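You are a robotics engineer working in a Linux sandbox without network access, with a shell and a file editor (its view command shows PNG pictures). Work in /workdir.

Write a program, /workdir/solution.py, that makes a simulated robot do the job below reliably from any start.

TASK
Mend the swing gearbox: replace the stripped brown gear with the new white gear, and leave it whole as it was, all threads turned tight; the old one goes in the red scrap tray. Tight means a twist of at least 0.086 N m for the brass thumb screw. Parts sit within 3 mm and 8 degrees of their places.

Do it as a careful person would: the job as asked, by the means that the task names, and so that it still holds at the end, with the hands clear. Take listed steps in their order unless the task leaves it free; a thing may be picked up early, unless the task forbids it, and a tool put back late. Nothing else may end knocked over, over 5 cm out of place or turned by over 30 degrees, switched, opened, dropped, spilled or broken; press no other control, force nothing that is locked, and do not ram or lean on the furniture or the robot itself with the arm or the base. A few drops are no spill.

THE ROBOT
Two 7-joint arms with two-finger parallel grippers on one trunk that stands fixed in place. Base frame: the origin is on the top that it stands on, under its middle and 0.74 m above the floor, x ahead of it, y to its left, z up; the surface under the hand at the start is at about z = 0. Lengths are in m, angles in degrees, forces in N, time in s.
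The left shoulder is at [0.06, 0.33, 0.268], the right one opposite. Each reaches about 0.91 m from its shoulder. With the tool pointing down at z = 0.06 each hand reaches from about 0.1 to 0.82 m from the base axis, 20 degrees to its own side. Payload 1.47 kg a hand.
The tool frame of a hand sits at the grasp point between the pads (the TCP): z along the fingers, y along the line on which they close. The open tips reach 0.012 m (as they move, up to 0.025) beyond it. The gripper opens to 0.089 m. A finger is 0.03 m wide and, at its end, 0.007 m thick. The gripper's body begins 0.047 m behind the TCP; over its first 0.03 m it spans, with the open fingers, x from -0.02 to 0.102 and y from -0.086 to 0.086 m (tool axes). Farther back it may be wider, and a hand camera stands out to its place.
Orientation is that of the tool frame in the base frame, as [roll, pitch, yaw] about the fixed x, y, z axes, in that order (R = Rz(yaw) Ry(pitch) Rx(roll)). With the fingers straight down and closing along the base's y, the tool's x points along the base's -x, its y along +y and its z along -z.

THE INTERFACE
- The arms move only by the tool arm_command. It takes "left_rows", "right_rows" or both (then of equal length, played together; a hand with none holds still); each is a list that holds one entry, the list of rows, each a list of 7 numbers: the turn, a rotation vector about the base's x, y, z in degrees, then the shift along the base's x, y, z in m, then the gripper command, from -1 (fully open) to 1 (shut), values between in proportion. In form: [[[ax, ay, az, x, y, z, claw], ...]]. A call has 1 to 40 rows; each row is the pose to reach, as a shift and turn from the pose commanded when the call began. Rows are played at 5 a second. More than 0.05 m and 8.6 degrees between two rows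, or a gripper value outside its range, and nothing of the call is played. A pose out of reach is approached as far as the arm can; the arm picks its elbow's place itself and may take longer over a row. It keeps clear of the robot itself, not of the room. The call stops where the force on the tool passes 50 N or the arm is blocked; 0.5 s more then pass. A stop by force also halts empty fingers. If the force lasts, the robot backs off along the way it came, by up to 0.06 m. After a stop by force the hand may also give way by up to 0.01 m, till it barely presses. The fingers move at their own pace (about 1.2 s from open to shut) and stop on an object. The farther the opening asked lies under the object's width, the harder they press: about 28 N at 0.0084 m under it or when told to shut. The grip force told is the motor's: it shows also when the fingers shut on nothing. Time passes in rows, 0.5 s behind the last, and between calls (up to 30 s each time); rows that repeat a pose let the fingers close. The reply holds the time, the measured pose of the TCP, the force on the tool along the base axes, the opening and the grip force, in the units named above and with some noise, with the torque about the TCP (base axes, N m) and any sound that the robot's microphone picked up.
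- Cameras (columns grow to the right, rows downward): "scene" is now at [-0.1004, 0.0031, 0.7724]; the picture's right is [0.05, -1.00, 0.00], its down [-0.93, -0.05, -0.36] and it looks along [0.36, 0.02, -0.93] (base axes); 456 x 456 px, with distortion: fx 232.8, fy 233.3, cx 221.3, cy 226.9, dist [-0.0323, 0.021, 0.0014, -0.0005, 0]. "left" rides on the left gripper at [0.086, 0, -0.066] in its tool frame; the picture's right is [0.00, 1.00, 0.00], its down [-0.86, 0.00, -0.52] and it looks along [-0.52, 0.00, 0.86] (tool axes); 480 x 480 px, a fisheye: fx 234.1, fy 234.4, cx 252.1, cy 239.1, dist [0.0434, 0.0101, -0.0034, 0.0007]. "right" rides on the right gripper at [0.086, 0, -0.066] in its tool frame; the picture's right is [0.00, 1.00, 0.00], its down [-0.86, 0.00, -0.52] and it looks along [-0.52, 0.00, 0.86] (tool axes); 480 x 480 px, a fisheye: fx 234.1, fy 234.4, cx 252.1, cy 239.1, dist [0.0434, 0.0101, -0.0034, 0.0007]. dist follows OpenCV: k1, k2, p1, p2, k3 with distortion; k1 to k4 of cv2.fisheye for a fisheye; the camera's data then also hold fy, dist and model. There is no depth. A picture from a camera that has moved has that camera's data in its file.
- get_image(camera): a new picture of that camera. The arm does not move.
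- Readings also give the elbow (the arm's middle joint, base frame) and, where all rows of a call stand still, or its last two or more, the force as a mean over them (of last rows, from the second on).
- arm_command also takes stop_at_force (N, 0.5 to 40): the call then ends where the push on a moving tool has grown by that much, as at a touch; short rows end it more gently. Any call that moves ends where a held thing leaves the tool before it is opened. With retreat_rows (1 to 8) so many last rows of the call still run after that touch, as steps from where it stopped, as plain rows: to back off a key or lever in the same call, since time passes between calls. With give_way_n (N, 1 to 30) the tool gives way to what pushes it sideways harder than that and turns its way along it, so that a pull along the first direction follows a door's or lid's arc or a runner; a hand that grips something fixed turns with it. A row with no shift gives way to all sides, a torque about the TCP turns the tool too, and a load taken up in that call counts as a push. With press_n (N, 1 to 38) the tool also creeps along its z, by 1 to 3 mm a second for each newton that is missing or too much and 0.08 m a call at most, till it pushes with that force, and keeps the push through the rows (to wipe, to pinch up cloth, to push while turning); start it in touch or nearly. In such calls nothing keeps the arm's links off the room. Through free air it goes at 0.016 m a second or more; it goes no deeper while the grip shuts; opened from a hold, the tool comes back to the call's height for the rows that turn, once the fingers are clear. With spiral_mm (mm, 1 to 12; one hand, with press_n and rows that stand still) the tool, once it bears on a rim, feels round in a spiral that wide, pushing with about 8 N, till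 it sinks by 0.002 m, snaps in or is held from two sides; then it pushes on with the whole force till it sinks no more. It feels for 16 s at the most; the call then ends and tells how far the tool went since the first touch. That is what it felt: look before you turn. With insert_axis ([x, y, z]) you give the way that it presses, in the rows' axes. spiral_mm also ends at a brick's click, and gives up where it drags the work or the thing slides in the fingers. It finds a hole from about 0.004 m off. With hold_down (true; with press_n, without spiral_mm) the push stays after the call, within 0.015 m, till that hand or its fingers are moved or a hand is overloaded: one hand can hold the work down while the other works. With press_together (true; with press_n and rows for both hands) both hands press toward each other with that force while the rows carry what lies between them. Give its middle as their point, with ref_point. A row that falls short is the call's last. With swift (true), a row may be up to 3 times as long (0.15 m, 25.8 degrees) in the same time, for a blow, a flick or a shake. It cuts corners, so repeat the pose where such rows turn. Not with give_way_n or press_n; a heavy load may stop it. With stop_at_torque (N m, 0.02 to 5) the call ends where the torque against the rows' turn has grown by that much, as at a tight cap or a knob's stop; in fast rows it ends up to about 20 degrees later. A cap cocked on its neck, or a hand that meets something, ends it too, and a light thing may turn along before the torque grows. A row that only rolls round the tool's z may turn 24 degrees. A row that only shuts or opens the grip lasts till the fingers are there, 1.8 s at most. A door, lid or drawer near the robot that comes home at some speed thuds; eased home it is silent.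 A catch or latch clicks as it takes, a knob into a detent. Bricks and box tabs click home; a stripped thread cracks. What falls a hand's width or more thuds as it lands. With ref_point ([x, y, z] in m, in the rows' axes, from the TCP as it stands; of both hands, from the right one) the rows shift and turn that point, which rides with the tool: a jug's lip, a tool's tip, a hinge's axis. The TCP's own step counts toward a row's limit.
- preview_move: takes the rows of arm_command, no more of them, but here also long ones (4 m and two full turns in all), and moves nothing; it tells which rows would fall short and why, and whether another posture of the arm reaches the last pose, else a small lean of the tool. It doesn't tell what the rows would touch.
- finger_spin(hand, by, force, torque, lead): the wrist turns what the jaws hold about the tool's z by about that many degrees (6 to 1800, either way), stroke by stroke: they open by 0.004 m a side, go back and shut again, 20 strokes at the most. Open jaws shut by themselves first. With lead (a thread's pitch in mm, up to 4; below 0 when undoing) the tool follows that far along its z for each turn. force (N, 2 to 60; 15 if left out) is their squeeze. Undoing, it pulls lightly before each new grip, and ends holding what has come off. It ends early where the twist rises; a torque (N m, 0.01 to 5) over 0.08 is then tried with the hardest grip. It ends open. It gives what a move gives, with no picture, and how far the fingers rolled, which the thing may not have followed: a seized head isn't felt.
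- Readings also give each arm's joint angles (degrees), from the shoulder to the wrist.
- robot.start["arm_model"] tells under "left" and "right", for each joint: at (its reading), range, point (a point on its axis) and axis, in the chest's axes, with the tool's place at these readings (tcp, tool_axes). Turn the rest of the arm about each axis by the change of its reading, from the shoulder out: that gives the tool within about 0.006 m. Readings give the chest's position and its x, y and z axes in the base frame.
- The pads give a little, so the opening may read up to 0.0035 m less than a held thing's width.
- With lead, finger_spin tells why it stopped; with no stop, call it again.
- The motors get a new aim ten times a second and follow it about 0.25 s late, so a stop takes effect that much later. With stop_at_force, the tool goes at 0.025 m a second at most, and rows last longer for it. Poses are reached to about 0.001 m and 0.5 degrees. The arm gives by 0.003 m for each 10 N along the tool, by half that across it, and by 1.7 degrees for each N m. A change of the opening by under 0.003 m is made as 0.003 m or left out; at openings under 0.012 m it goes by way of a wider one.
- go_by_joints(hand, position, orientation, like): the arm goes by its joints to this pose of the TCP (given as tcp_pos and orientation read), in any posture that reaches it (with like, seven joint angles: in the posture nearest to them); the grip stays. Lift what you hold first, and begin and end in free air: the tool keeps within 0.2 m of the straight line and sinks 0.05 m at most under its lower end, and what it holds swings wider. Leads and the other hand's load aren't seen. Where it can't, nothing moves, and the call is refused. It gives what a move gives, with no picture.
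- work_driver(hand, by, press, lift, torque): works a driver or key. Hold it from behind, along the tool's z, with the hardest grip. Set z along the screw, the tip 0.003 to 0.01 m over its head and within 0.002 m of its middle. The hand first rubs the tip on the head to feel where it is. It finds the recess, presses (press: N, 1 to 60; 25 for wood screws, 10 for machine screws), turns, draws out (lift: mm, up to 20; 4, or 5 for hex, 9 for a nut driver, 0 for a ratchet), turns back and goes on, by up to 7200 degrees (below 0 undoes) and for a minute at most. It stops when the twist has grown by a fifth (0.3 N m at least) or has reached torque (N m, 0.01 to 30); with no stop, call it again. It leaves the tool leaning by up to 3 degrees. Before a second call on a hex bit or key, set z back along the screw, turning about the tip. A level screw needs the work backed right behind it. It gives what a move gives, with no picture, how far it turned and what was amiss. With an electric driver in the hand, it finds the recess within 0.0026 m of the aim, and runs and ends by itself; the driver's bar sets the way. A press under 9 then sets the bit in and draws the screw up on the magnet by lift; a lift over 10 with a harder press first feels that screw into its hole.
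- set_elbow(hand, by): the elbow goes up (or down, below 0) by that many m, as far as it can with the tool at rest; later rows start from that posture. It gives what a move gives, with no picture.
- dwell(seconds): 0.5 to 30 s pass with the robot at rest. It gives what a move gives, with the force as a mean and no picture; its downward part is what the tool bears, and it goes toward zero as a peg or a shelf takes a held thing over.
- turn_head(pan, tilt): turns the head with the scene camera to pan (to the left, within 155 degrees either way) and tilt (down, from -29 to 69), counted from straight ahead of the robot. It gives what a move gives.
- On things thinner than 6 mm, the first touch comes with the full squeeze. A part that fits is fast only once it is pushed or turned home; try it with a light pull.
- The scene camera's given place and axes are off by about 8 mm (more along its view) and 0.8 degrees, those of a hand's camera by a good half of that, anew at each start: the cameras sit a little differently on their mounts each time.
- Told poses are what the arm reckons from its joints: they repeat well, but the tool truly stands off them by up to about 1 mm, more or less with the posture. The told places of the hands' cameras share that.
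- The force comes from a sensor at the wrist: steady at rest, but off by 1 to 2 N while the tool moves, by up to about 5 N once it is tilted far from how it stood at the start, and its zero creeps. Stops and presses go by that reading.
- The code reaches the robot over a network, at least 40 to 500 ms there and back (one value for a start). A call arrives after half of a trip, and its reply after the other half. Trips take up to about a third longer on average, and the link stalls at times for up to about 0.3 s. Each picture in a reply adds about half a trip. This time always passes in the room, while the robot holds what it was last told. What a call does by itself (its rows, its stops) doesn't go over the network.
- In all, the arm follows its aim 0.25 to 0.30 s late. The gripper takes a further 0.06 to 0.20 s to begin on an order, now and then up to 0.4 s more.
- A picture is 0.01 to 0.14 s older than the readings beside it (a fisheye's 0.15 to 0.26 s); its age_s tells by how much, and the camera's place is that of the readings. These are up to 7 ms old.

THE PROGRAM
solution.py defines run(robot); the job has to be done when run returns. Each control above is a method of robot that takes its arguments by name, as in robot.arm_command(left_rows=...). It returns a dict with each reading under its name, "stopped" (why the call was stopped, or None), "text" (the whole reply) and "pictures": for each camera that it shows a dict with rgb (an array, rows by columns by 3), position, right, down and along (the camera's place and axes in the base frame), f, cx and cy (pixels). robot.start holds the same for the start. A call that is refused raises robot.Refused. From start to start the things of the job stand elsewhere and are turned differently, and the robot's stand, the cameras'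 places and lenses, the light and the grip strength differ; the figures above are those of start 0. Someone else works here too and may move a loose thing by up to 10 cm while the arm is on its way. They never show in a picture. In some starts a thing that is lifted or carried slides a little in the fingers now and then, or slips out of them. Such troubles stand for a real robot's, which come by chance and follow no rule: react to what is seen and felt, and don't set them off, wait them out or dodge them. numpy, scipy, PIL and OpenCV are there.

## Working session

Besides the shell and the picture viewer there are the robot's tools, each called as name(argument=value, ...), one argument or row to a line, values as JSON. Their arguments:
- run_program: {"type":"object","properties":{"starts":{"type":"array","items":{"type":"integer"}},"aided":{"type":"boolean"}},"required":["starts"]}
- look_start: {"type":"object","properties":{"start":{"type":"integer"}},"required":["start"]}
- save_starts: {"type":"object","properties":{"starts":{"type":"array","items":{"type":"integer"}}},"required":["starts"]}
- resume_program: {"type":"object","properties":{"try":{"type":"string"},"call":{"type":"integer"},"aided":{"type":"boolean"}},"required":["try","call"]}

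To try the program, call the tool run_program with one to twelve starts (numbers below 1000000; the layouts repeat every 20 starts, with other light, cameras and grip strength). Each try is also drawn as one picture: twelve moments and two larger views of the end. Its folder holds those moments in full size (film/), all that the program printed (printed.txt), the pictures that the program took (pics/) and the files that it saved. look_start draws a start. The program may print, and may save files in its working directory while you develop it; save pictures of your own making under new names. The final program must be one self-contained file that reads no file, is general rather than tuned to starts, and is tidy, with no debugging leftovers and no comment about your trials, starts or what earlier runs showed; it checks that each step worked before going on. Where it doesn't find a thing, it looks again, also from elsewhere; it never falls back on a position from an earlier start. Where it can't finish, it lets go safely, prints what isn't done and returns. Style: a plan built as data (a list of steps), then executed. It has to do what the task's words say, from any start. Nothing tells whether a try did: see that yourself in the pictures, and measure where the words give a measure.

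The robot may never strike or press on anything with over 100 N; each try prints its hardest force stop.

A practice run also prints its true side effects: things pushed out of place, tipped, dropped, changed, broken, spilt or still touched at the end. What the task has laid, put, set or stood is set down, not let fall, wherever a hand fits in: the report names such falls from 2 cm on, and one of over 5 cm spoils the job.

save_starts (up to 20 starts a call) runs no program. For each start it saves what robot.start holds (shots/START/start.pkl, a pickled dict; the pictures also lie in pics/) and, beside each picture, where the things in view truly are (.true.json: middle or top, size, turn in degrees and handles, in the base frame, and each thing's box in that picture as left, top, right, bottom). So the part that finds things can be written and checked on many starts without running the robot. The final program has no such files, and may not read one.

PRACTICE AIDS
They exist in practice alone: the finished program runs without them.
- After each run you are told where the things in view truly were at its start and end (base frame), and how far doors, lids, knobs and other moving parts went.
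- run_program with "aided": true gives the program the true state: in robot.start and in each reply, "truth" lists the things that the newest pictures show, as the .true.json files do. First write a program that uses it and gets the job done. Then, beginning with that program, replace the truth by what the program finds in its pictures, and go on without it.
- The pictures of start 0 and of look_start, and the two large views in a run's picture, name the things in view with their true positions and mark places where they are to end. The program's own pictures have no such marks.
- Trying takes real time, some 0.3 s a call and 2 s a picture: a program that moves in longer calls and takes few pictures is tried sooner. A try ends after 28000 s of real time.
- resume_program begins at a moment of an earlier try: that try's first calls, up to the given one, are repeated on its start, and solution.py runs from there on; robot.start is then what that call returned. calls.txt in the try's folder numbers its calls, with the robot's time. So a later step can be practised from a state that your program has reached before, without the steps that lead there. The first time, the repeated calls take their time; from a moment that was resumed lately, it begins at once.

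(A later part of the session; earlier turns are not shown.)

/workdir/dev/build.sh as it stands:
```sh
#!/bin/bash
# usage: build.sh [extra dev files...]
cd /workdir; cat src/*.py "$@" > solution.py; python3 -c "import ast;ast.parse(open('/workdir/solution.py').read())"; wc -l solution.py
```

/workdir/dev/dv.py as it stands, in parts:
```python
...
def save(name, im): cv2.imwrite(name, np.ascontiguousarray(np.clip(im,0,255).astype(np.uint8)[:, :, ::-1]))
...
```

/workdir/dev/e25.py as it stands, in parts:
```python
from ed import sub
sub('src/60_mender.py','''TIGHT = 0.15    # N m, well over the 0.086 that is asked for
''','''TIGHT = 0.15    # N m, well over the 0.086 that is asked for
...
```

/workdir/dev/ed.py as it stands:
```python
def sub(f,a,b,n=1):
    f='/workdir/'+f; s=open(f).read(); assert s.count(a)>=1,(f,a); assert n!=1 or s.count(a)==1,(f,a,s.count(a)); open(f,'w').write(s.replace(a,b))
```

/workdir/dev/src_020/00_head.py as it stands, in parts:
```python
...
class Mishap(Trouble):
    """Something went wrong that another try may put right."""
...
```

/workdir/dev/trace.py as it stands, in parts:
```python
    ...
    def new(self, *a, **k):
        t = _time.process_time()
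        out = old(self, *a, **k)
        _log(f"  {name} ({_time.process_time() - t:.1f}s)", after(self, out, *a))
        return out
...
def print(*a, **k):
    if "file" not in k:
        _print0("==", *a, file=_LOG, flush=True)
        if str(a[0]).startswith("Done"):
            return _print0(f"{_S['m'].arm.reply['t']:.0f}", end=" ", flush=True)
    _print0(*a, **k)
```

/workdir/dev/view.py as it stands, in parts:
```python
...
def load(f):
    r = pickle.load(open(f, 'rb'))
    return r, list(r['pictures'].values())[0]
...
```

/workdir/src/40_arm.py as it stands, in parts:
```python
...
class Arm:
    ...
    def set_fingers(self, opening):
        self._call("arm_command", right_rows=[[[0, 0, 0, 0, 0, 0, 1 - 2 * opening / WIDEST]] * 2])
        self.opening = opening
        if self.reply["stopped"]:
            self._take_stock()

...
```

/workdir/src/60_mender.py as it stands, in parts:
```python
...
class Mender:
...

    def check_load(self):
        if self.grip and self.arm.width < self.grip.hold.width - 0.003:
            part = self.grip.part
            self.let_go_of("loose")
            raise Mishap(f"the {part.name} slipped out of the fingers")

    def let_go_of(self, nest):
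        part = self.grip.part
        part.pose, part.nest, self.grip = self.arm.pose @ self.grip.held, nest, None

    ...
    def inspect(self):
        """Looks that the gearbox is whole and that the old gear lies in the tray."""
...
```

View /workdir/runs/027_start50/film.png

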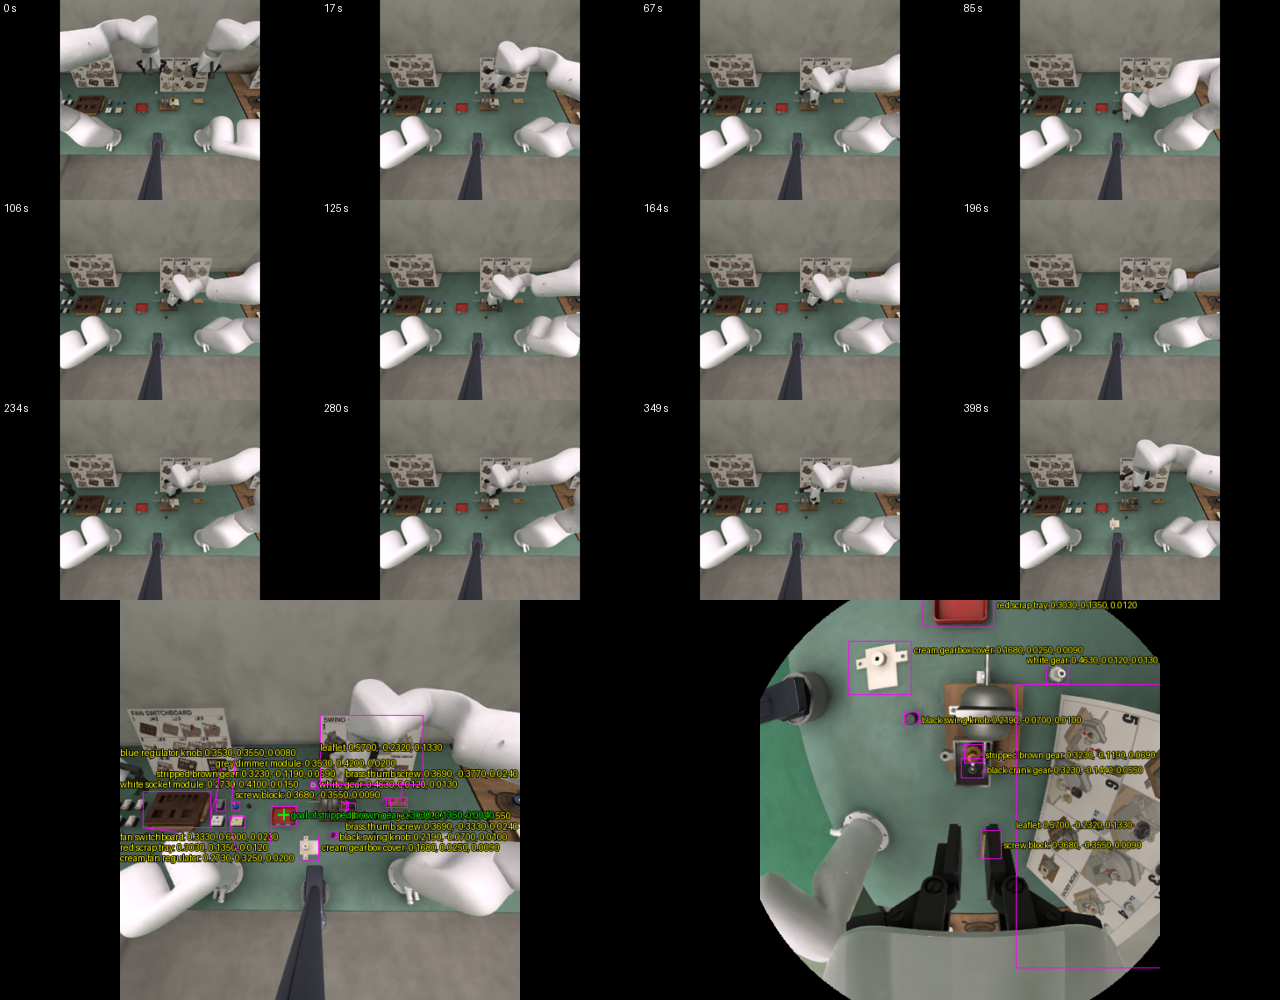

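```bash
cd /workdir && cp solution.py dev/clean_027.py && rm -rf dev/src_027 && cp -r src dev/src_027 && ls runs/027_start50 runs/027_start50/film; ls runs/027_start50/pics | tail -12; tail -32 runs/027_start50/calls.txt | cut -c1-400; cat dev/trace.py
```

```text
runs/027_start50:
calls.txt
film
film.png
pics
printed.txt
solution.py

runs/027_start50/film:
00_0s.png
01_17s.png
02_67s.png
03_85s.png
04_106s.png
05_125s.png
06_164s.png
07_196s.png
08_234s.png
09_280s.png
10_349s.png
11_398s.png
202_right.json
202_right.png
211_right.json
211_right.png
217_right.json
217_right.png
224_right.json
224_right.png
228_right.json
228_right.png
238_right.json
238_right.png
186 357.1 s arm_command
187 358.7 s arm_command
188 359.8 s arm_command
189 361.0 s arm_command
190 362.6 s arm_command
191 362.7 s get_image
192 363.7 s preview_move
193 364.9 s arm_command
194 367.3 s arm_command
195 367.4 s get_image
196 368.1 s preview_move
197 368.9 s arm_command
198 373.4 s arm_command
199 374.2 s arm_command
200 375.0 s arm_command
201 375.8 s arm_command
202 376.6 s arm_command
203 378.0 s arm_command
204 378.1 s get_image
205 378.3 s preview_move
206 380.1 s arm_command
207 381.8 s arm_command
208 383.4 s arm_command
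209 385.2 s arm_command
210 387.1 s arm_command
211 388.6 s arm_command
212 390.2 s arm_command
213 391.7 s arm_command
214 392.7 s arm_command
215 393.7 s arm_command
216 394.9 s arm_command
217 397.5 s arm_command


# ======================================================================== development trace (not part of the final file)
import pickle as _pickle, time as _time
_S = {"n": 0, "m": None, "truth": []}
_NAMES = {'knob': 'black swing knob', 'cover': 'cream gearbox cover', 'brown gear': 'stripped brown gear', 'white gear': 'white gear',
          'screw block': 'screw block', 'scrap tray': 'red scrap tray', 'near screw': 'brass thumb screw', 'far screw': 'brass thumb screw'}
_LOG = open("trace.txt", "w")
def _log(*a):
    print(*a, file=_LOG, flush=True)
def _r(v, k=1000, d=1):
    return np.round(np.asarray(v, float) * k, d).tolist()
def _true(thing, pose):
    ts = [t for t in _S["truth"] if t.get("name") == _NAMES[thing.name] and "centre" in t]
    if not ts: return ""
    mid = thing.kind.middle(pose) if thing.kind is not COVER else carried(pose, [0, -0.0133, 0.0085])
    t = min(ts, key=lambda t: np.linalg.norm(np.array(t["centre"]) - mid))
    return f"ERR {_r(mid - t['centre'])} true yaw {t['yaw']} tilt {t['tilt']}"
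_call0 = Arm._call
def _call(self, name, **arguments):
    _call0(self, name, **arguments)
    r = self.reply; _S["n"] += 1
    rows = arguments.get("right_rows", [[]])[0]
    opts = {k: v for k, v in arguments.items() if k not in ("right_rows", "left_rows")}
    tail = r["text"].split("head pan")[1].split("\n", 1)[1:] if "head pan" in r["text"] else ""
    _log(f"   [{_S['n']}] t{r['t']} {name} n{len(rows)} {opts if opts else ''} p{_r(r['right_tcp_pos'])} o{r['right_orientation']} F{r['right_wrist_force']} Tz{r['right_wrist_torque'][2]} w{r['right_grip_width']}", " ".join(tail).replace("\n", "; ")[:200])
Arm._call = _call
def _look(self):
    r = self.robot.get_image(camera="right"); _S["n"] += 1
    _S["truth"] = r.get("truth", [])
    m = _S["m"]
    _pickle.dump({**self.reply, **r, "mount": self.mount, "error": self.camera_error, "gearbox": m.bench.gearbox,
                  "things": [(t.name, t.pose, t.nest) for t in m.bench.things], "held": m.grip and (m.grip.part.name, m.grip.held, m.grip.seems)}, open(f"v{_S['n']:04d}.pkl", "wb"))
    _log(f"   [{_S['n']}] look")
    return View(r["pictures"]["right"], self.width, self.mount, self.camera_error)
Arm.look = _look
_follow0 = Arm.can_follow
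def _can_follow(self, corners):
    ok = _follow0(self, corners); _S["n"] += 1
    if not ok: _log(f"   [{_S['n']}] preview FAILS", [_r(c, 1, 3) for c in corners])
    return ok
Arm.can_follow = _can_follow
_find0 = Bench.find
def _find(self, thing, view):
    seen = _find0(self, thing, view)
    _log("  find", thing.name, None if seen is None else f"{seen.nest} merit {seen.merit:.2f} at {_r(seen.pose[:3, 3])} lean {lean(seen.pose):.0f} heading {heading(seen.pose):.1f} {_true(thing, seen.pose)}")
    return seen
Bench.find = _find
def _wrap(cls, name, after):
    old = getattr(cls, name)
    def new(self, *a, **k):
        t = _time.process_time()
        out = old(self, *a, **k)
        _log(f"  {name} ({_time.process_time() - t:.1f}s)", after(self, out, *a))
        return out
    setattr(cls, name, new)
_wrap(Bench, "find_gearbox", lambda s, o, v: o and (_r(s.gearbox[:2, 3]), round(heading(s.gearbox))))
_wrap(Bench, "measure_gearbox", lambda s, o, v: (len(v), round(o[1], 2), _r(s.gearbox[:2, 3]), round(heading(s.gearbox), 2), _r(o[0][:3, 3]), _true(s.knob, s.knob.pose)))
_wrap(Bench, "find_fallen", lambda s, o, t, v: (t.name, len(v), o and f"merit {o.merit:.2f} at {_r(t.kind.middle(o.pose))} lean {lean(o.pose):.0f} az {heading(o.pose @ turn(y=-90)):.0f} {_true(t, o.pose)}"))
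_wrap(Bench, "follow", lambda s, o, t, v, l: (t.name, o, _r(t.pose[:2, 3]), round(heading(t.pose), 1), _true(t, t.pose)))
_wrap(Grip, "memorise", lambda s, o, v: (s.part.name, _r(s.held[:3, 3]), "seems", _r(s.seems[:2, 3]), round(heading(v.tool @ s.held), 1), _true(s.part, v.tool @ s.held)))
_wrap(Grip, "update", lambda s, o, v: (s.part.name, _r(s.held[:3, 3]), "lean", round(lean(v.tool @ s.held), 1), round(heading(v.tool @ s.held), 1), _true(s.part, v.tool @ s.held)))
_wrap(Planner, "choose_grip", lambda s, o, p, g: (p.name, _r(o[0].stance[:3]), _r(o[0].stance[3:], 1), o[0].hold.width, o[1]))
_wrap(Planner, "choose_place", lambda s, o, g, goal: (goal, o and (_r(o.stance[:3]), _r(o.stance[3:], 1))))
_wrap(Planner, "stroke", lambda s, o, *a: o)
_wrap(Mender, "sink", lambda s, o, p: (o, _r(s.arm.aim[:3] - p.stance[:3])))
_init0 = Mender.__init__
def _init(self, robot):
    _init0(self, robot); _S["m"] = self
Mender.__init__ = _init
_print0 = print
def print(*a, **k):
    if "file" not in k:
        _print0("==", *a, file=_LOG, flush=True)
        if str(a[0]).startswith("Done"):
            return _print0(f"{_S['m'].arm.reply['t']:.0f}", end=" ", flush=True)
    _print0(*a, **k)
```

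```bash
cd /workdir && python3 - <<'E'
from PIL import Image
import json
ims=[Image.open(f'runs/027_start50/pics/{n}_right.png') for n in (224,228,238)]
W=Image.new('RGB',(480*3,480))
for i,m in enumerate(ims): W.paste(m,(480*i,0))
W.save('dev/x50.png')
for n in (224,228,238): print(json.load(open(f'runs/027_start50/pics/{n}_right.json'))['position'])
E
dev/build.sh dev/trace.py
```

```text
[0.1669, 0.1232, 0.1453]
[0.3232, -0.0335, 0.2138]
[0.3231, -0.0328, 0.1639]
1901 solution.py
```

View /workdir/dev/x50.png

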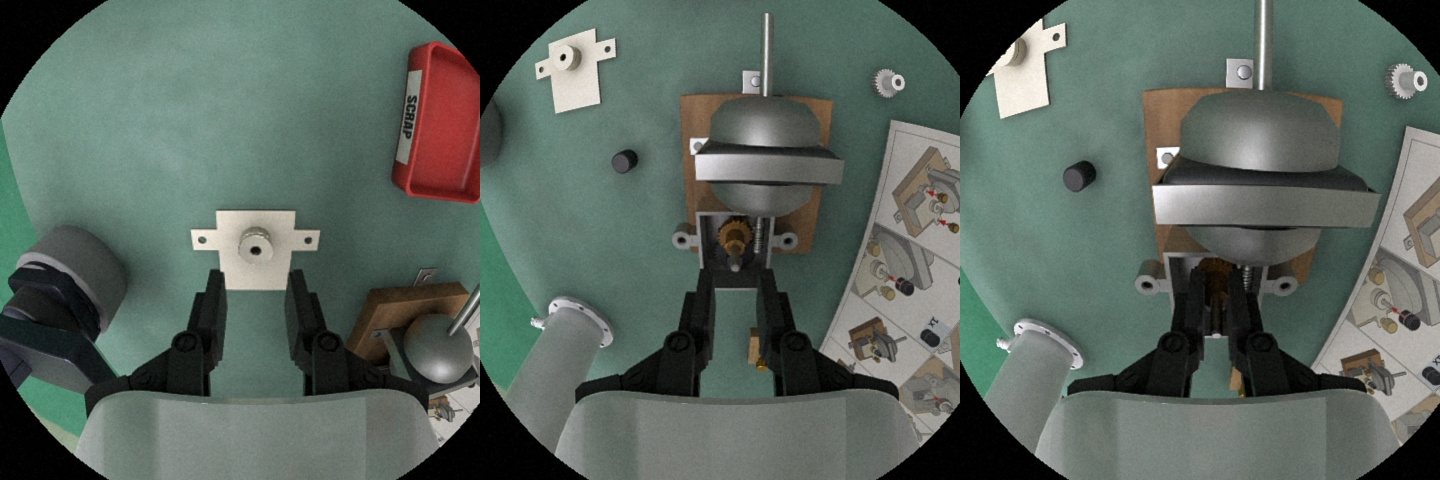

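```bash
cd /workdir && cat > solution.py <<'E'
def run(robot):
    print(robot.start["text"])
    robot.get_image(camera="right")
    r = robot.arm_command(right_rows=[[[0,0,0,0,0,0.005*(i+1),1] for i in range(4)]])
    print(r["text"])
    r = robot.arm_command(right_rows=[[[0,0,0,0,0,0,0.47]]*2])
    print(r["text"])
    r = robot.arm_command(right_rows=[[[0,0,0,0,0,0.005*(i+1),0.47] for i in range(8)]])
    print(r["text"])
    robot.get_image(camera="right")
E
```

```text
(no output)
```

resume_program(
  try="027_start50",
  call=206,
)

```text
start 50: the program ran to its end; ended at 386 s after 5 calls; force stops 1, the hardest at 58 N; side effects: none; picture: runs/028_start50/film.png
truly, at the start (base frame, m): white gear middle [0.463, 0.012, 0.013], turned 28.0 degrees; cream gearbox cover middle [0.323, -0.133, 0.081], turned -90.0 degrees; brass thumb screw middle [0.283, -0.12, 0.081], turned -90.0 degrees; brass thumb screw middle [0.363, -0.12, 0.081], turned -90.0 degrees; black swing knob middle [0.323, -0.12, 0.105], turned -90.0 degrees; red scrap tray top [0.303, 0.135, 0.004], turned -90.0 degrees; leaflet middle [0.57, -0.232, 0.133], turned -90.0 degrees; screw block middle [0.368, -0.355, 0.009], turned -90.0 degrees; red scrap tray middle [0.303, 0.135, 0.012], turned -90.0 degrees; black dimmer knob middle [0.353, 0.295, 0.008], turned -90.0 degrees; cream fan regulator middle [0.273, 0.325, 0.02], turned -90.0 degrees
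truly, at the end (base frame, m): black crank gear middle [0.323, -0.144, 0.055], turned -90.0 degrees; white gear middle [0.463, 0.012, 0.013], turned 28.0 degrees; cream gearbox cover middle [0.168, 0.025, 0.009], turned -89.0 degrees; brass thumb screw middle [0.369, -0.377, 0.024], turned -103.0 degrees; brass thumb screw middle [0.369, -0.333, 0.024], turned -92.0 degrees; black swing knob middle [0.219, -0.07, 0.01], turned -90.0 degrees; stripped brown gear middle [0.323, -0.119, 0.069], turned -86.0 degrees; red scrap tray top [0.303, 0.135, 0.004], turned -90.0 degrees; leaflet middle [0.57, -0.232, 0.133], turned -90.0 degrees; screw block middle [0.368, -0.355, 0.009], turned -90.0 degrees; red scrap tray middle [0.303, 0.135, 0.012], turned -90.0 degrees; white socket module middle [0.273, 0.41, 0.015], turned -90.0 degrees; fan switchboard middle [0.333, 0.6, 0.023], turned -90.0 degrees; grey dimmer module middle [0.353, 0.42, 0.02], turned -90.0 degrees; cream fan regulator middle [0.273, 0.325, 0.02], turned -90.0 degrees; blue regulator knob middle [0.353, 0.355, 0.008], turned -55.0 degrees
0.1028, 0.5639, 0.354]
right_tcp_pos: [0.3227, -0.1203, 0.1224]
right_orientation: [179.9, 0.1, 90.3]
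right_wrist_force: [0.2, -0.2, -0.1]
right_wrist_torque: [0.1, -0.02, 0.05]
right_grip_width: 0.0061
right_gripper_force: 28.3
right_joint angles: [37.2, -16.4, 1.5, 152.8, 0.4, 43.5, -51.9]
right_elbow: [0.034, -0.348, 0.5639]
right joints allow a turn about the tool's z of: [270.0, -130.0]
chest position: [-0.0001, 0.0, 0.268]
chest axes: [[1.0, 0.0, 0.0], [0.0, 1.0, 0.0], [0.0, 0.0, 1.0]]
head pan, tilt: [0.7, 59.1]
stops so far: 1, the hardest at 58 N
stopped in row 4 (right hand): the force on the tool passed its limit at 58 N (the readings are from after the stop); the commanded pose is now the measured one
t: 383.3
left_tcp_pos: [0.2195, 0.5003, 0.35]
left_orientation: [180.0, 0.0, -180.0]
left_wrist_force: [-0.3, 0.0, -0.1]
left_mean force: [-0.39, 0.01, -0.19]
left_wrist_torque: [-0.01, -0.06, 0.01]
left_grip_width: 0.0887
left_gripper_force: 0.1
left_joint angles: [49.5, -81.8, -31.9, 129.0, -39.3, 124.3, -160.3]
left_elbow: [-0.1028, 0.5639, 0.354]
right_tcp_pos: [0.3227, -0.1203, 0.1224]
right_orientation: [179.8, 0.1, 90.3]
right_wrist_force: [0.4, 0.0, -0.1]
right_mean force: [0.4, -0.02, -0.22]
right_wrist_torque: [0.01, 0.03, 0.0]
right_grip_width: 0.0235
right_gripper_force: 0.0
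right_joint angles: [37.2, -16.4, 1.5, 152.8, 0.4, 43.5, -51.9]
right_elbow: [0.034, -0.348, 0.5639]
right joints allow a turn about the tool's z of: [270.0, -130.0]
chest position: [-0.0001, 0.0, 0.268]
chest axes: [[1.0, 0.0, 0.0], [0.0, 1.0, 0.0], [0.0, 0.0, 1.0]]
head pan, tilt: [0.7, 59.1]
stops so far: 1, the hardest at 58 N
t: 385.5
left_tcp_pos: [0.2195, 0.5003, 0.35]
left_orientation: [180.0, 0.0, -180.0]
left_wrist_force: [-0.5, 0.1, -0.3]
left_wrist_torque: [-0.02, -0.09, 0.01]
left_grip_width: 0.0887
left_gripper_force: 0.1
left_joint angles: [49.5, -81.7, -31.9, 129.0, -39.3, 124.3, -160.3]
left_elbow: [-0.1028, 0.5639, 0.354]
right_tcp_pos: [0.3227, -0.12, 0.163]
right_orientation: [179.8, 0.0, 90.3]
right_wrist_force: [0.4, -0.3, -0.2]
right_wrist_torque: [0.04, 0.05, 0.0]
right_grip_width: 0.0235
right_gripper_force: 0.1
right_joint angles: [37.2, -21.3, 1.5, 149.4, 0.5, 51.7, -52.0]
right_elbow: [0.0131, -0.364, 0.5603]
right joints allow a turn about the tool's z of: [280.0, -170.0]
chest position: [-0.0001, 0.0, 0.268]
chest axes: [[1.0, 0.0, 0.0], [0.0, 1.0, 0.0], [0.0, 0.0, 1.0]]
head pan, tilt: [0.7, 59.1]
stops so far: 1, the hardest at 58 N
```

```bash
cd /workdir/dev && cat ed.py && python3 - <<'E'
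from ed import sub
import inspect
print(inspect.signature(sub))
E
```

```text
def sub(f,a,b,n=1):
    f='/workdir/'+f; s=open(f).read(); assert s.count(a)>=1,(f,a); assert n!=1 or s.count(a)==1,(f,a,s.count(a)); open(f,'w').write(s.replace(a,b))
(f, a, b, n=1)
```

```bash
cd /workdir/dev && python3 - <<'E'
from ed import sub
sub('src/60_mender.py','''    def check_load(self):
        if self.grip and self.arm.width < self.grip.hold.width - 0.003:
            part = self.grip.part
            self.let_go_of("loose")
            raise Mishap(f"the {part.name} slipped out of the fingers")
''','''    def check_load(self):
        """If the load is gone, opens the fingers, which may have shut on the shaft in its stead."""
        grip = self.grip
        if grip and self.arm.width < grip.hold.width - 0.003:
            self.let_go_of("loose")
            self.arm.set_fingers(grip.hold.opening)
            raise Mishap(f"the {grip.part.name} slipped out of the fingers")
''')
E
cd ..; dev/build.sh dev/trace.py
```

```text
1903 solution.py
```

run_program(
  starts=[47,50,51,53],
  aided=true,
)

```text
start 47: the program ran to its end; ended at 523 s after 268 calls; force stops 0; side effects: none; picture: runs/029_start47/film.png
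truly, at the start (base frame, m): white gear middle [0.331, -0.145, 0.013], turned 81.0 degrees; cream gearbox cover middle [0.273, -0.083, 0.081], turned -90.0 degrees; brass thumb screw middle [0.233, -0.07, 0.081], turned -90.0 degrees; brass thumb screw middle [0.313, -0.07, 0.081], turned -90.0 degrees; black swing knob middle [0.273, -0.07, 0.105], turned -90.0 degrees; red scrap tray top [0.253, 0.185, 0.004], turned -90.0 degrees; leaflet middle [0.538, 0.045, 0.133], turned -101.0 degrees; screw block middle [0.318, -0.305, 0.009], turned -90.0 degrees; red scrap tray middle [0.253, 0.185, 0.012], turned -90.0 degrees; black dimmer knob middle [0.303, 0.345, 0.008], turned -90.0 degrees
truly, at the end (base frame, m): black crank gear middle [0.273, -0.094, 0.055], turned -90.0 degrees; white gear middle [0.273, -0.07, 0.069], turned 83.0 degrees; cream gearbox cover middle [0.107, 0.012, 0.009], turned -91.0 degrees; brass thumb screw middle [0.321, -0.327, 0.024], turned -105.0 degrees; brass thumb screw middle [0.325, -0.284, 0.024], turned -109.0 degrees; black swing knob middle [0.168, -0.02, 0.01], turned -90.0 degrees; stripped brown gear middle [0.254, 0.183, 0.017], turned -89.0 degrees; red scrap tray top [0.253, 0.185, 0.004], turned -90.0 degrees; white socket module middle [0.223, 0.46, 0.015], turned -90.0 degrees; red scrap tray middle [0.253, 0.185, 0.012], turned -90.0 degrees; grey dimmer module middle [0.303, 0.47, 0.02], turned -90.0 degrees; cream fan regulator middle [0.223, 0.375, 0.02], turned -90.0 degrees; blue regulator knob middle [0.303, 0.405, 0.008], turned -55.0 degrees; fan switchboard middle [0.283, 0.65, 0.023], turned -90.0 degrees; black dimmer knob middle [0.303, 0.345, 0.008], turned -90.0 degrees
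26 86 231 357 391 424 462 Stopped: there is nowhere to set the cover down.
Not done: put the cover on; put the far screw in; start the far screw's thread; put the near screw in; start the near screw's thread; tighten the near screw; tighten the far screw; put the knob on; press the knob home; check the work.

start 50: the program ran to its end; ended at 1060 s after 626 calls; force stops 0; side effects: none; picture: runs/029_start50/film.png
truly, at the start (base frame, m): white gear middle [0.463, 0.012, 0.013], turned 28.0 degrees; cream gearbox cover middle [0.323, -0.133, 0.081], turned -90.0 degrees; brass thumb screw middle [0.283, -0.12, 0.081], turned -90.0 degrees; brass thumb screw middle [0.363, -0.12, 0.081], turned -90.0 degrees; black swing knob middle [0.323, -0.12, 0.105], turned -90.0 degrees; red scrap tray top [0.303, 0.135, 0.004], turned -90.0 degrees; leaflet middle [0.57, -0.232, 0.133], turned -90.0 degrees; screw block middle [0.368, -0.355, 0.009], turned -90.0 degrees; red scrap tray middle [0.303, 0.135, 0.012], turned -90.0 degrees; black dimmer knob middle [0.353, 0.295, 0.008], turned -90.0 degrees; cream fan regulator middle [0.273, 0.325, 0.02], turned -90.0 degrees
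truly, at the end (base frame, m): white gear middle [0.323, -0.12, 0.069], turned 30.0 degrees; cream gearbox cover middle [0.324, -0.133, 0.081], turned -90.0 degrees; brass thumb screw middle [0.368, -0.332, 0.024], turned -99.0 degrees; brass thumb screw middle [0.449, -0.246, 0.009], turned -43.0 degrees; black swing knob middle [0.218, -0.042, 0.01], turned -90.0 degrees; stripped brown gear middle [0.303, 0.134, 0.017], turned -90.0 degrees; red scrap tray top [0.303, 0.135, 0.004], turned -90.0 degrees; leaflet middle [0.57, -0.232, 0.133], turned -90.0 degrees; white socket module middle [0.273, 0.41, 0.015], turned -90.0 degrees; screw block middle [0.368, -0.355, 0.009], turned -90.0 degrees; fan switchboard middle [0.333, 0.6, 0.023], turned -90.0 degrees; red scrap tray middle [0.303, 0.135, 0.012], turned -90.0 degrees; grey dimmer module middle [0.353, 0.42, 0.02], turned -90.0 degrees; cream fan regulator middle [0.273, 0.325, 0.02], turned -90.0 degrees; blue regulator knob middle [0.353, 0.355, 0.008], turned -55.0 degrees; black dimmer knob middle [0.353, 0.295, 0.008], turned -90.0 degrees
26 90 218 Mishap: the far screw slipped out of the fingers.
578 609 643 680 716 Mishap: the far screw slipped out of the fingers.
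Mishap: the far screw slipped out of the fingers.
Mishap: the hand can't get at the far screw.
Mishap: the hand can't get at the far screw.
Mishap: the hand can't get at the far screw.
Mishap: the hand can't get at the far screw.
Mishap: the hand can't get at the far screw.
Mishap: the hand can't get at the far screw.
Stopped: it went wrong 8 times.
Not done: put the far screw in; start the far screw's thread; put the near screw in; start the near screw's thread; tighten the near screw; tighten the far screw; put the knob on; press the knob home; check the work.

start 51: the program ran to its end; ended at 1823 s after 927 calls; force stops 0; side effects: none; picture: runs/029_start51/film.png
truly, at the start (base frame, m): white gear middle [0.265, 0.053, 0.013], turned 31.0 degrees; cream gearbox cover middle [0.323, -0.033, 0.081], turned -90.0 degrees; brass thumb screw middle [0.283, -0.02, 0.081], turned -90.0 degrees; brass thumb screw middle [0.363, -0.02, 0.081], turned -90.0 degrees; black swing knob middle [0.323, -0.02, 0.105], turned -90.0 degrees; red scrap tray top [0.303, 0.235, 0.004], turned -90.0 degrees; leaflet middle [0.601, -0.108, 0.133], turned -86.0 degrees; red scrap tray middle [0.303, 0.235, 0.012], turned -90.0 degrees; screw block middle [0.368, -0.255, 0.009], turned -90.0 degrees; black dimmer knob middle [0.353, 0.395, 0.008], turned -90.0 degrees; cream fan regulator middle [0.273, 0.425, 0.02], turned -90.0 degrees; blue regulator knob middle [0.353, 0.455, 0.008], turned -55.0 degrees; grey dimmer module middle [0.353, 0.52, 0.02], turned -90.0 degrees; white socket module middle [0.273, 0.51, 0.015], turned -90.0 degrees
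truly, at the end (base frame, m): white gear middle [0.323, -0.02, 0.069], turned -59.0 degrees; cream gearbox cover middle [0.323, -0.033, 0.081], turned -89.0 degrees; brass thumb screw middle [0.283, -0.02, 0.081], turned 109.0 degrees; brass thumb screw middle [0.363, -0.02, 0.081], turned 22.0 degrees; black swing knob middle [0.218, 0.029, 0.01], turned -82.0 degrees; stripped brown gear middle [0.303, 0.234, 0.017], turned -90.0 degrees; red scrap tray top [0.303, 0.235, 0.004], turned -90.0 degrees; white socket module middle [0.273, 0.51, 0.015], turned -90.0 degrees; red scrap tray middle [0.303, 0.235, 0.012], turned -90.0 degrees; cream fan regulator middle [0.273, 0.425, 0.02], turned -90.0 degrees; grey dimmer module middle [0.353, 0.52, 0.02], turned -90.0 degrees; blue regulator knob middle [0.353, 0.455, 0.008], turned -55.0 degrees; black dimmer knob middle [0.353, 0.395, 0.008], turned -90.0 degrees; fan switchboard middle [0.333, 0.7, 0.023], turned -90.0 degrees; screw block middle [0.368, -0.255, 0.009], turned -90.0 degrees; leaflet middle [0.601, -0.108, 0.133], turned -86.0 degrees
28 Mishap: the knob slipped out of the fingers.
101 238 366 398 433 477 518 556 592 628 667 770 874 The knob didn't go down into its place. Trying again.
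The knob didn't go down into its place. Trying again.
The knob didn't go down into its place. Trying again.
The knob didn't go down into its place. Trying again.
The knob didn't go down into its place. Trying again.
The knob didn't go down into its place. Trying again.
The knob didn't go down into its place. Trying again.
The knob didn't go down into its place. Trying again.
The knob didn't go down into its place. Trying again.
The knob didn't go down into its place. Trying again.
The knob didn't go down into its place. Trying again.
The knob didn't go down into its place. Trying again.
The knob didn't go down into its place. Trying again.
The knob didn't go down into its place. Trying again.
The knob didn't go down into its place. Trying again.
The knob didn't go down into its place. Trying again.
The knob didn't go down into its place. Trying again.
The knob didn't go down into its place. Trying again.
The knob didn't go down into its place. Trying again.
The knob didn't go down into its place. Trying again.
The knob didn't go down into its place. Trying again.
The knob didn't go down into its place. Trying again.
The knob didn't go down into its place. Trying again.
The knob didn't go down into its place. Trying again.
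Stopped: the knob didn't get there in 8 tries.
Not done: put the knob on; press the knob home; check the work.

start 53: the program ran to its end; ended at 1065 s after 708 calls; force stops 0; side effects: none; picture: runs/029_start53/film.png
truly, at the start (base frame, m): white gear middle [0.117, -0.207, 0.013], turned -165.0 degrees; cream gearbox cover middle [0.323, -0.033, 0.081], turned -90.0 degrees; brass thumb screw middle [0.283, -0.02, 0.081], turned -90.0 degrees; brass thumb screw middle [0.363, -0.02, 0.081], turned -90.0 degrees; black swing knob middle [0.323, -0.02, 0.105], turned -90.0 degrees; red scrap tray top [0.303, 0.235, 0.004], turned -90.0 degrees; red scrap tray middle [0.303, 0.235, 0.012], turned -90.0 degrees; screw block middle [0.368, -0.255, 0.009], turned -90.0 degrees; leaflet middle [0.611, 0.023, 0.133], turned -92.0 degrees; black dimmer knob middle [0.353, 0.395, 0.008], turned -90.0 degrees; cream fan regulator middle [0.273, 0.425, 0.02], turned -90.0 degrees; blue regulator knob middle [0.353, 0.455, 0.008], turned -55.0 degrees
truly, at the end (base frame, m): white gear middle [0.323, -0.02, 0.069], turned 101.0 degrees; cream gearbox cover middle [0.323, -0.033, 0.081], turned -91.0 degrees; brass thumb screw middle [0.283, -0.02, 0.081], turned 22.0 degrees; brass thumb screw middle [0.363, -0.02, 0.081], turned 25.0 degrees; black swing knob middle [0.323, -0.02, 0.105], turned -90.0 degrees; stripped brown gear middle [0.304, 0.234, 0.017], turned -90.0 degrees; red scrap tray top [0.303, 0.235, 0.004], turned -90.0 degrees; red scrap tray middle [0.303, 0.235, 0.012], turned -90.0 degrees; white socket module middle [0.273, 0.51, 0.015], turned -90.0 degrees; black dimmer knob middle [0.353, 0.395, 0.008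], turned -90.0 degrees; cream fan regulator middle [0.273, 0.425, 0.02], turned -90.0 degrees; grey dimmer module middle [0.353, 0.52, 0.02], turned -90.0 degrees; blue regulator knob middle [0.353, 0.455, 0.008], turned -55.0 degrees; leaflet middle [0.611, 0.023, 0.133], turned -92.0 degrees; fan switchboard middle [0.333, 0.7, 0.023], turned -90.0 degrees
28 92 225 355 392 427 602 645 678 714 747 785 892 995 1033 1048 1061
```

```bash
cd /workdir && grep -n "^== " runs/029_start47/trace.txt | tail -4; awk '/Done: fit the white gear/{f=1} f' runs/029_start47/trace.txt | cut -c1-260 | head -80
```

```text
292:== Done: put the brown gear in the scrap tray.
322:== Done: fit the white gear.
348:== Stopped: there is nowhere to set the cover down.
349:== Not done: put the cover on; put the far screw in; start the far screw's thread; put the near screw in; start the near screw's thread; tighten the near screw; tighten the far screw; put the knob on; press the knob home; check the work.
== Done: fit the white gear.
  choose_grip (0.1s) ('cover', [131.6, 83.5, 30.0], [-89.4, 0.0], 0.0235, 'seat')
   [250] t467.5 arm_command n9  p[131.3, 83.3, 147.6] o[179.9, 0.0, 90.5] F[-0.1, -0.3, 0.0] Tz0.0 w0.0335 
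   [251] t468.7 arm_command n3  p[131.3, 83.4, 79.5] o[179.9, 0.0, 90.5] F[-0.1, -0.7, -0.1] Tz0.0 w0.0335 
   [252] look
  find cover loose merit 1.75 at [124.3, 65.9, 0.0] lean 0 heading 0.8 ERR [18.5, 39.6, -0.5] true yaw -90.0 tilt 0
  choose_grip (0.1s) ('cover', [124.3, 65.9, 30.0], [-89.2, 0.0], 0.0235, 'seat')
   [254] t471.3 arm_command n1  p[124.9, 66.0, 80.1] o[179.9, -0.2, 91.0] F[-0.2, -0.3, -0.1] Tz0.0 w0.0335 
   [255] look
  find cover loose merit 1.50 at [106.9, 24.3, 0.0] lean 0 heading 0.2 ERR [1.0, -2.0, -0.5] true yaw -90.0 tilt 0
  choose_grip (0.7s) ('cover', [105.4, 22.7, 30.5], [-134.8, 8.0], 0.0235, 'seat')
   [257] t475.2 arm_command n1  p[123.9, 66.3, 80.7] o[179.9, -0.1, 91.0] F[-0.1, -0.5, -0.2] Tz0.0 w0.0335 
   [258] t477.2 arm_command n7  p[105.7, 23.0, 80.8] o[-179.9, 7.9, 45.0] F[-0.1, -0.5, -0.2] Tz0.0 w0.0335 
   [259] look
  find cover loose merit 1.83 at [106.2, 24.2, 0.0] lean 0 heading 0.3 ERR [0.3, -2.1, -0.5] true yaw -90.0 tilt 0
  choose_grip (0.8s) ('cover', [104.7, 22.6, 30.5], [-134.7, 8.0], 0.0235, 'seat')
   [261] t479.6 arm_command n1  p[104.5, 22.0, 80.5] o[-179.9, 7.9, 45.1] F[-0.1, -0.5, -0.3] Tz-0.01 w0.0335 
   [262] t484.2 arm_command n20 {'stop_at_force': 4} p[104.6, 22.9, 30.4] o[179.8, 8.3, 45.5] F[0.0, -0.5, -0.1] Tz-0.01 w0.0335 
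   [263] t485.6 arm_command n2  p[104.6, 22.8, 30.4] o[179.8, 8.3, 45.5] F[-0.2, -0.3, 0.2] Tz0.0 w0.024 
   [264] look
  memorise (0.0s) ('cover', [6.4, 0.0, 29.8], 'seems', [0.8, 0.5], -0.2, 'ERR [0.4, -1.6, -0.3] true yaw -91.0 tilt 0')
  choose_place (0.1s) ('seat', None)
  choose_place (10.3s) ('mat', None)
  choose_place (10.5s) ('mat', None)
  choose_place (0.1s) ('side', None)
  choose_place (0.1s) ('upturned', None)
== Stopped: there is nowhere to set the cover down.
== Not done: put the cover on; put the far screw in; start the far screw's thread; put the near screw in; start the near screw's thread; tighten the near screw; tighten the far screw; put the knob on; press the knob home; check the work.
  choose_place (10.4s) ('mat', None)
  choose_place (10.7s) ('mat', None)
  choose_place (0.1s) ('side', None)
  choose_place (0.1s) ('upturned', None)
   [265] t516.7 arm_command n8 {'stop_at_force': 3} p[104.7, 22.6, 30.4] o[179.9, 8.0, 45.4] F[-0.3, -0.5, 0.3] Tz-0.01 w0.024 stopped in row 2 (right hand): the force on the tool changed by as much as was asked; the commanded pose now lies on the row's line, 
   [266] t518.0 arm_command n20 {'stop_at_force': 3} p[104.9, 23.1, 30.4] o[179.9, 8.1, 45.3] F[-0.1, -0.8, 0.5] Tz-0.02 w0.024 stopped in row 3 (right hand): the force on the tool changed by as much as was asked; the commanded pose now lies on the row's line,
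   [267] t519.4 arm_command n2  p[104.9, 23.1, 30.3] o[179.9, 8.1, 45.3] F[-0.1, -0.5, -0.1] Tz-0.02 w0.034 
   [268] t523.2 arm_command n16  p[105.0, 22.2, 269.9] o[-179.7, 7.9, 45.4] F[0.0, -0.3, -0.4] Tz-0.01 w0.034 
```

```bash
cd /workdir && awk '/Done: find the gearbox/{f=1} /Done: pull the knob/{f=0} f' runs/029_start51/trace.txt | cut -c1-240 | head -60; echo ......; awk '/Done: tighten the far/{f=1} f' runs/029_start51/trace.txt | cut -c1-240 | head -40
```

```text
== Done: find the gearbox, the screw block, the tray and the white gear.
  choose_grip (0.2s) ('knob', [322.3, -19.5, 122.3], [-89.9, 0.0], 0.0198, 'mat')
   [23] t58.9 arm_command n1  p[372.9, -25.1, 172.7] o[179.6, 0.0, 169.9] F[0.0, 0.0, -0.1] Tz0.0 w0.0887 
   [24] t61.8 arm_command n11  p[322.1, -18.5, 172.5] o[-179.9, 0.0, 90.0] F[0.2, 0.1, 0.4] Tz-0.01 w0.0296 
   [25] look
  find knob seat merit 2.25 at [322.4, -19.5, 95.0] lean 0 heading 0.1 ERR [-0.6, 0.5, 0.0] true yaw -90.0 tilt 0
  choose_grip (0.1s) ('knob', [322.4, -19.5, 122.3], [-89.9, 0.0], 0.0198, 'mat')
   [27] t64.2 arm_command n1  p[322.7, -19.7, 172.2] o[-179.8, 0.0, 90.0] F[0.1, 0.0, 0.0] Tz-0.01 w0.0296 
   [28] t68.9 arm_command n20 {'stop_at_force': 4} p[322.5, -19.4, 121.9] o[179.8, -0.1, 90.0] F[-0.1, 0.0, 0.3] Tz0.0 w0.0296 
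   [29] t70.4 arm_command n2  p[322.5, -19.4, 121.9] o[179.8, -0.1, 90.0] F[0.0, 0.0, 0.5] Tz0.04 w0.0196 
   [30] look
  memorise (0.0s) ('knob', [-0.2, 0.0, 26.9], 'seems', [0.3, -0.1], -0.0, 'ERR [-0.4, -0.1, -0.3] true yaw -90.0 tilt 0')
   [31] t74.9 arm_command n18  p[322.4, -19.7, 140.3] o[179.8, -0.1, 90.0] F[0.0, 0.1, 0.1] Tz-0.01 w0.0196 heard: pop
  choose_place (0.2s) ('mat', ([218.0, -69.8, 25.7], [-89.9, 0.0]))
   [33] t76.3 arm_command n2  p[322.6, -19.6, 149.6] o[179.7, -0.1, 90.0] F[0.0, 0.1, -0.2] Tz-0.01 w0.0196 
   [34] t78.0 arm_command n5  p[218.2, -70.4, 148.2] o[-179.8, 0.1, 90.5] F[0.1, 0.1, 0.1] Tz0.01 w0.0196 
   [35] t81.1 arm_command n14  p[217.8, -69.9, 48.5] o[-179.7, 0.1, 89.9] F[0.0, 0.1, 0.1] Tz0.01 w0.0 stopped in row 14 (right hand): the held thing left the tool; the commanded pose is now the measured one
   [36] t82.8 arm_command n2  p[217.8, -69.9, 48.5] o[-179.7, 0.1, 89.9] F[0.0, -0.1, 0.4] Tz0.01 w0.03 
== Mishap: the knob slipped out of the fingers.
   [37] t84.5 arm_command n5  p[217.3, -70.1, 68.3] o[-179.7, 0.1, 89.9] F[0.1, 0.0, 0.0] Tz0.0 w0.03 
   [39] t85.9 arm_command n3  p[217.6, -69.4, 130.2] o[179.8, -0.1, 89.9] F[0.1, 0.1, 0.2] Tz-0.01 w0.03 
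   [40] t87.2 arm_command n3  p[217.7, -120.9, 129.8] o[179.8, -0.2, 89.9] F[-0.1, 0.2, 0.1] Tz0.01 w0.05 
   [41] look
  find knob loose merit 1.88 at [147.7, -75.4, 20.0] lean 180 heading 180.0 ERR [-1.3, -0.4, 0.0] true yaw -71.0 tilt 180
   [43] t89.7 arm_command n4  p[147.3, -74.8, 130.3] o[-179.9, 0.1, 90.4] F[0.2, 0.0, 0.3] Tz-0.01 w0.05 
   [44] t90.8 arm_command n2  p[148.4, -75.0, 79.7] o[-179.8, 0.1, 89.9] F[-0.2, 0.0, 0.2] Tz0.0 w0.05 
   [45] look
   [47] t94.2 arm_command n12  p[148.2, -75.4, 80.2] o[180.0, 0.0, -179.7] F[0.2, 0.1, 0.2] Tz0.0 w0.05 
   [48] look
   [50] t99.2 arm_command n20  p[147.9, -75.5, 79.9] o[-179.9, 0.1, 30.0] F[0.1, -0.3, -0.1] Tz-0.01 w0.05 
   [51] t100.7 arm_command n4  p[147.6, -75.3, 80.3] o[-179.9, 0.2, 0.0] F[0.1, -0.2, 0.5] Tz-0.01 w0.05 
   [52] look
  find_fallen (4.7s) ('knob', 3, 'merit 1.84 at [147.9, -75.3, 11.0] lean 1 az -167 ERR [-1.1, -0.3, 1.0] true yaw -71.0 tilt 180')
......
== Done: tighten the far screw.
  choose_grip (0.1s) ('knob', [147.9, -75.3, 28.3], [-89.9, 0.0], 0.0198, 'seat')
   [441] t878.0 arm_command n9  p[147.7, -75.3, 162.2] o[179.8, -0.1, 90.2] F[0.6, 0.2, 0.0] Tz-0.03 w0.0296 
   [442] t879.3 set_elbow n0 {'hand': 'right', 'by': 0.08090000000000003} p[147.6, -75.2, 162.3] o[-180.0, 0.0, 90.2] F[0.5, 0.0, 0.2] Tz-0.04 w0.0296 
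   [443] t880.8 arm_command n4  p[147.9, -75.4, 78.7] o[-180.0, 0.1, 90.2] F[0.4, 0.0, 0.3] Tz-0.03 w0.0296 
   [444] look
  find knob fallen merit 2.33 at [148.0, -75.2, 1.0] lean 1 heading 119.7 ERR [-1.2, -0.2, 1.0] true yaw -71.0 tilt 180
  choose_grip (0.0s) ('knob', [147.8, -75.2, 28.3], [-89.9, 0.0], 0.0198, 'seat')
   [446] t882.5 arm_command n1  p[147.9, -75.4, 77.9] o[-180.0, 0.0, 90.2] F[0.5, 0.0, 0.2] Tz-0.03 w0.0296 
   [447] t887.1 arm_command n20 {'stop_at_force': 4} p[147.9, -75.1, 28.2] o[-180.0, 0.0, 90.2] F[0.6, 0.3, 0.2] Tz-0.03 w0.0296 
   [448] t888.6 arm_command n2  p[147.9, -75.1, 28.2] o[-180.0, 0.0, 89.7] F[0.5, 0.2, 0.3] Tz-0.03 w0.0199 
   [449] look
  memorise (0.0s) ('knob', [-0.1, 0.0, 27.2], 'seems', [0.3, -0.1], 119.3, 'ERR [-0.0, -0.4, 1.1] true yaw -71.0 tilt 180')
  choose_place (0.1s) ('seat', ([322.3, -19.3, 123.6], [-89.9, 0.3]))
   [451] t892.7 arm_command n15  p[147.6, -75.2, 148.2] o[-180.0, 0.0, 89.7] F[0.8, 0.2, 0.2] Tz-0.04 w0.0199 
   [452] t895.2 arm_command n8  p[322.3, -19.4, 148.4] o[179.9, 0.0, 90.3] F[0.4, 0.2, 0.0] Tz-0.03 w0.0199 
   [453] look
  update (0.5s) ('knob', [-0.1, 0.0, 26.2], 'lean', 0.3, 119.9, 'ERR [-0.4, -0.5, 1.2] true yaw -68.0 tilt 180')
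  choose_place (0.0s) ('seat', ([322.3, -19.3, 122.6], [-89.9, 0.3]))
   [455] t897.0 arm_command n2  p[322.6, -19.6, 137.9] o[-180.0, 0.2, 90.1] F[0.6, 0.1, 0.4] Tz-0.04 w0.0199 
   [456] t897.8 arm_command n1  p[322.6, -19.5, 138.2] o[-180.0, 0.2, 90.1] F[0.6, 0.1, 0.4] Tz-0.04 w0.0199 
   [457] t898.7 arm_command n1  p[322.6, -19.5, 138.2] o[-180.0, 0.2, 90.1] F[0.6, 0.0, 0.4] Tz-0.04 w0.0199 
   [458] t899.6 arm_command n1  p[322.2, -18.4, 138.3] o[179.8, 0.7, 90.1] F[0.5, 0.0, 0.1] Tz-0.04 w0.0199 
   [459] t900.5 arm_command n1  p[322.7, -19.5, 138.1] o[180.0, 0.2, 90.1] F[0.6, 0.0, 0.1] Tz-0.03 w0.0199 
   [460] t902.2 arm_command n12 {'stop_at_force': 3} p[321.8, -19.5, 132.1] o[180.0, 0.2, 90.1] F[0.5, 0.1, 1.0] Tz-0.05 w0.0199 stopped in row 6 (right hand): the force on the tool changed by as much as was asked; the commanded pose now li
   [461] t903.6 arm_command n18 {'stop_at_force': 3} p[321.9, -19.3, 132.1] o[180.0, 0.2, 90.1] F[0.5, 0.1, 0.7] Tz-0.04 w0.0199 stopped in row 4 (right hand): the force on the tool changed by as much as was asked; the commanded pose now li
   [462] t920.8 arm_command n2 {'press_n': 6, 'spiral_mm': 3, 'insert_axis': [0, 0, -1]} p[324.4, -16.5, 131.7] o[-179.8, 0.4, 89.1] F[-1.5, 0.9, 4.8] Tz-0.04 w0.0199 
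   [463] t921.9 arm_command n9 {'stop_at_force': 3} p[324.3, -17.0, 131.7] o[-180.0, 0.2, 89.6] F[0.4, 0.6, 0.9] Tz-0.03 w0.0199 stopped in row 2 (right hand): the force on the tool changed by as much as was asked; the commanded pose now li
   [464] t923.2 arm_command n18 {'stop_at_force': 3} p[324.5, -17.8, 131.3] o[179.8, 0.7, 90.1] F[0.3, 0.2, 0.6] Tz-0.04 w0.0199 stopped in row 3 (right hand): the force on the tool changed by as much as was asked; the commanded pose now li
  sink (0.1s) (np.False_, [2.2, 1.5, 8.7])
== The knob didn't go down into its place. Trying again.
   [465] t924.6 arm_command n4  p[324.0, -17.9, 147.8] o[180.0, 0.2, 90.1] F[0.3, 0.1, 0.1] Tz-0.05 w0.0199 
  choose_place (0.0s) ('seat', ([322.3, -19.3, 122.6], [-89.9, 0.3]))
   [467] t925.6 arm_command n1  p[322.4, -19.2, 146.8] o[180.0, 0.2, 90.1] F[0.5, 0.1, 0.1] Tz-0.05 w0.0199 
   [468] look
  update (0.5s) ('knob', [-0.1, 0.0, 25.5], 'lean', 0.2, 119.7, 'ERR [-0.5, 0.2, 1.2] true yaw -68.0 tilt 179')
  choose_place (0.0s) ('seat', ([322.3, -19.3, 121.9], [-89.9, 0.3]))
   [470] t927.5 arm_command n2  p[322.3, -19.6, 137.8] o[180.0, 0.2, 90.1] F[0.4, 0.1, 0.2] Tz-0.03 w0.0199 
   [471] t929.2 arm_command n12 {'stop_at_force': 3} p[322.3, -19.6, 131.5] o[180.0, 0.2, 90.1] F[0.5, 0.4, 0.6] Tz-0.05 w0.0199 stopped in row 6 (right hand): the force on the tool changed by as much as was asked; the commanded pose now li
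   [472] t930.5 arm_command n18 {'stop_at_force': 3} p[322.3, -19.6, 131.5] o[180.0, 0.2, 90.1] F[0.4, 0.1, 0.6] Tz-0.04 w0.0199 stopped in row 3 (right hand): the force on the tool changed by as much as was asked; the commanded pose now li
```

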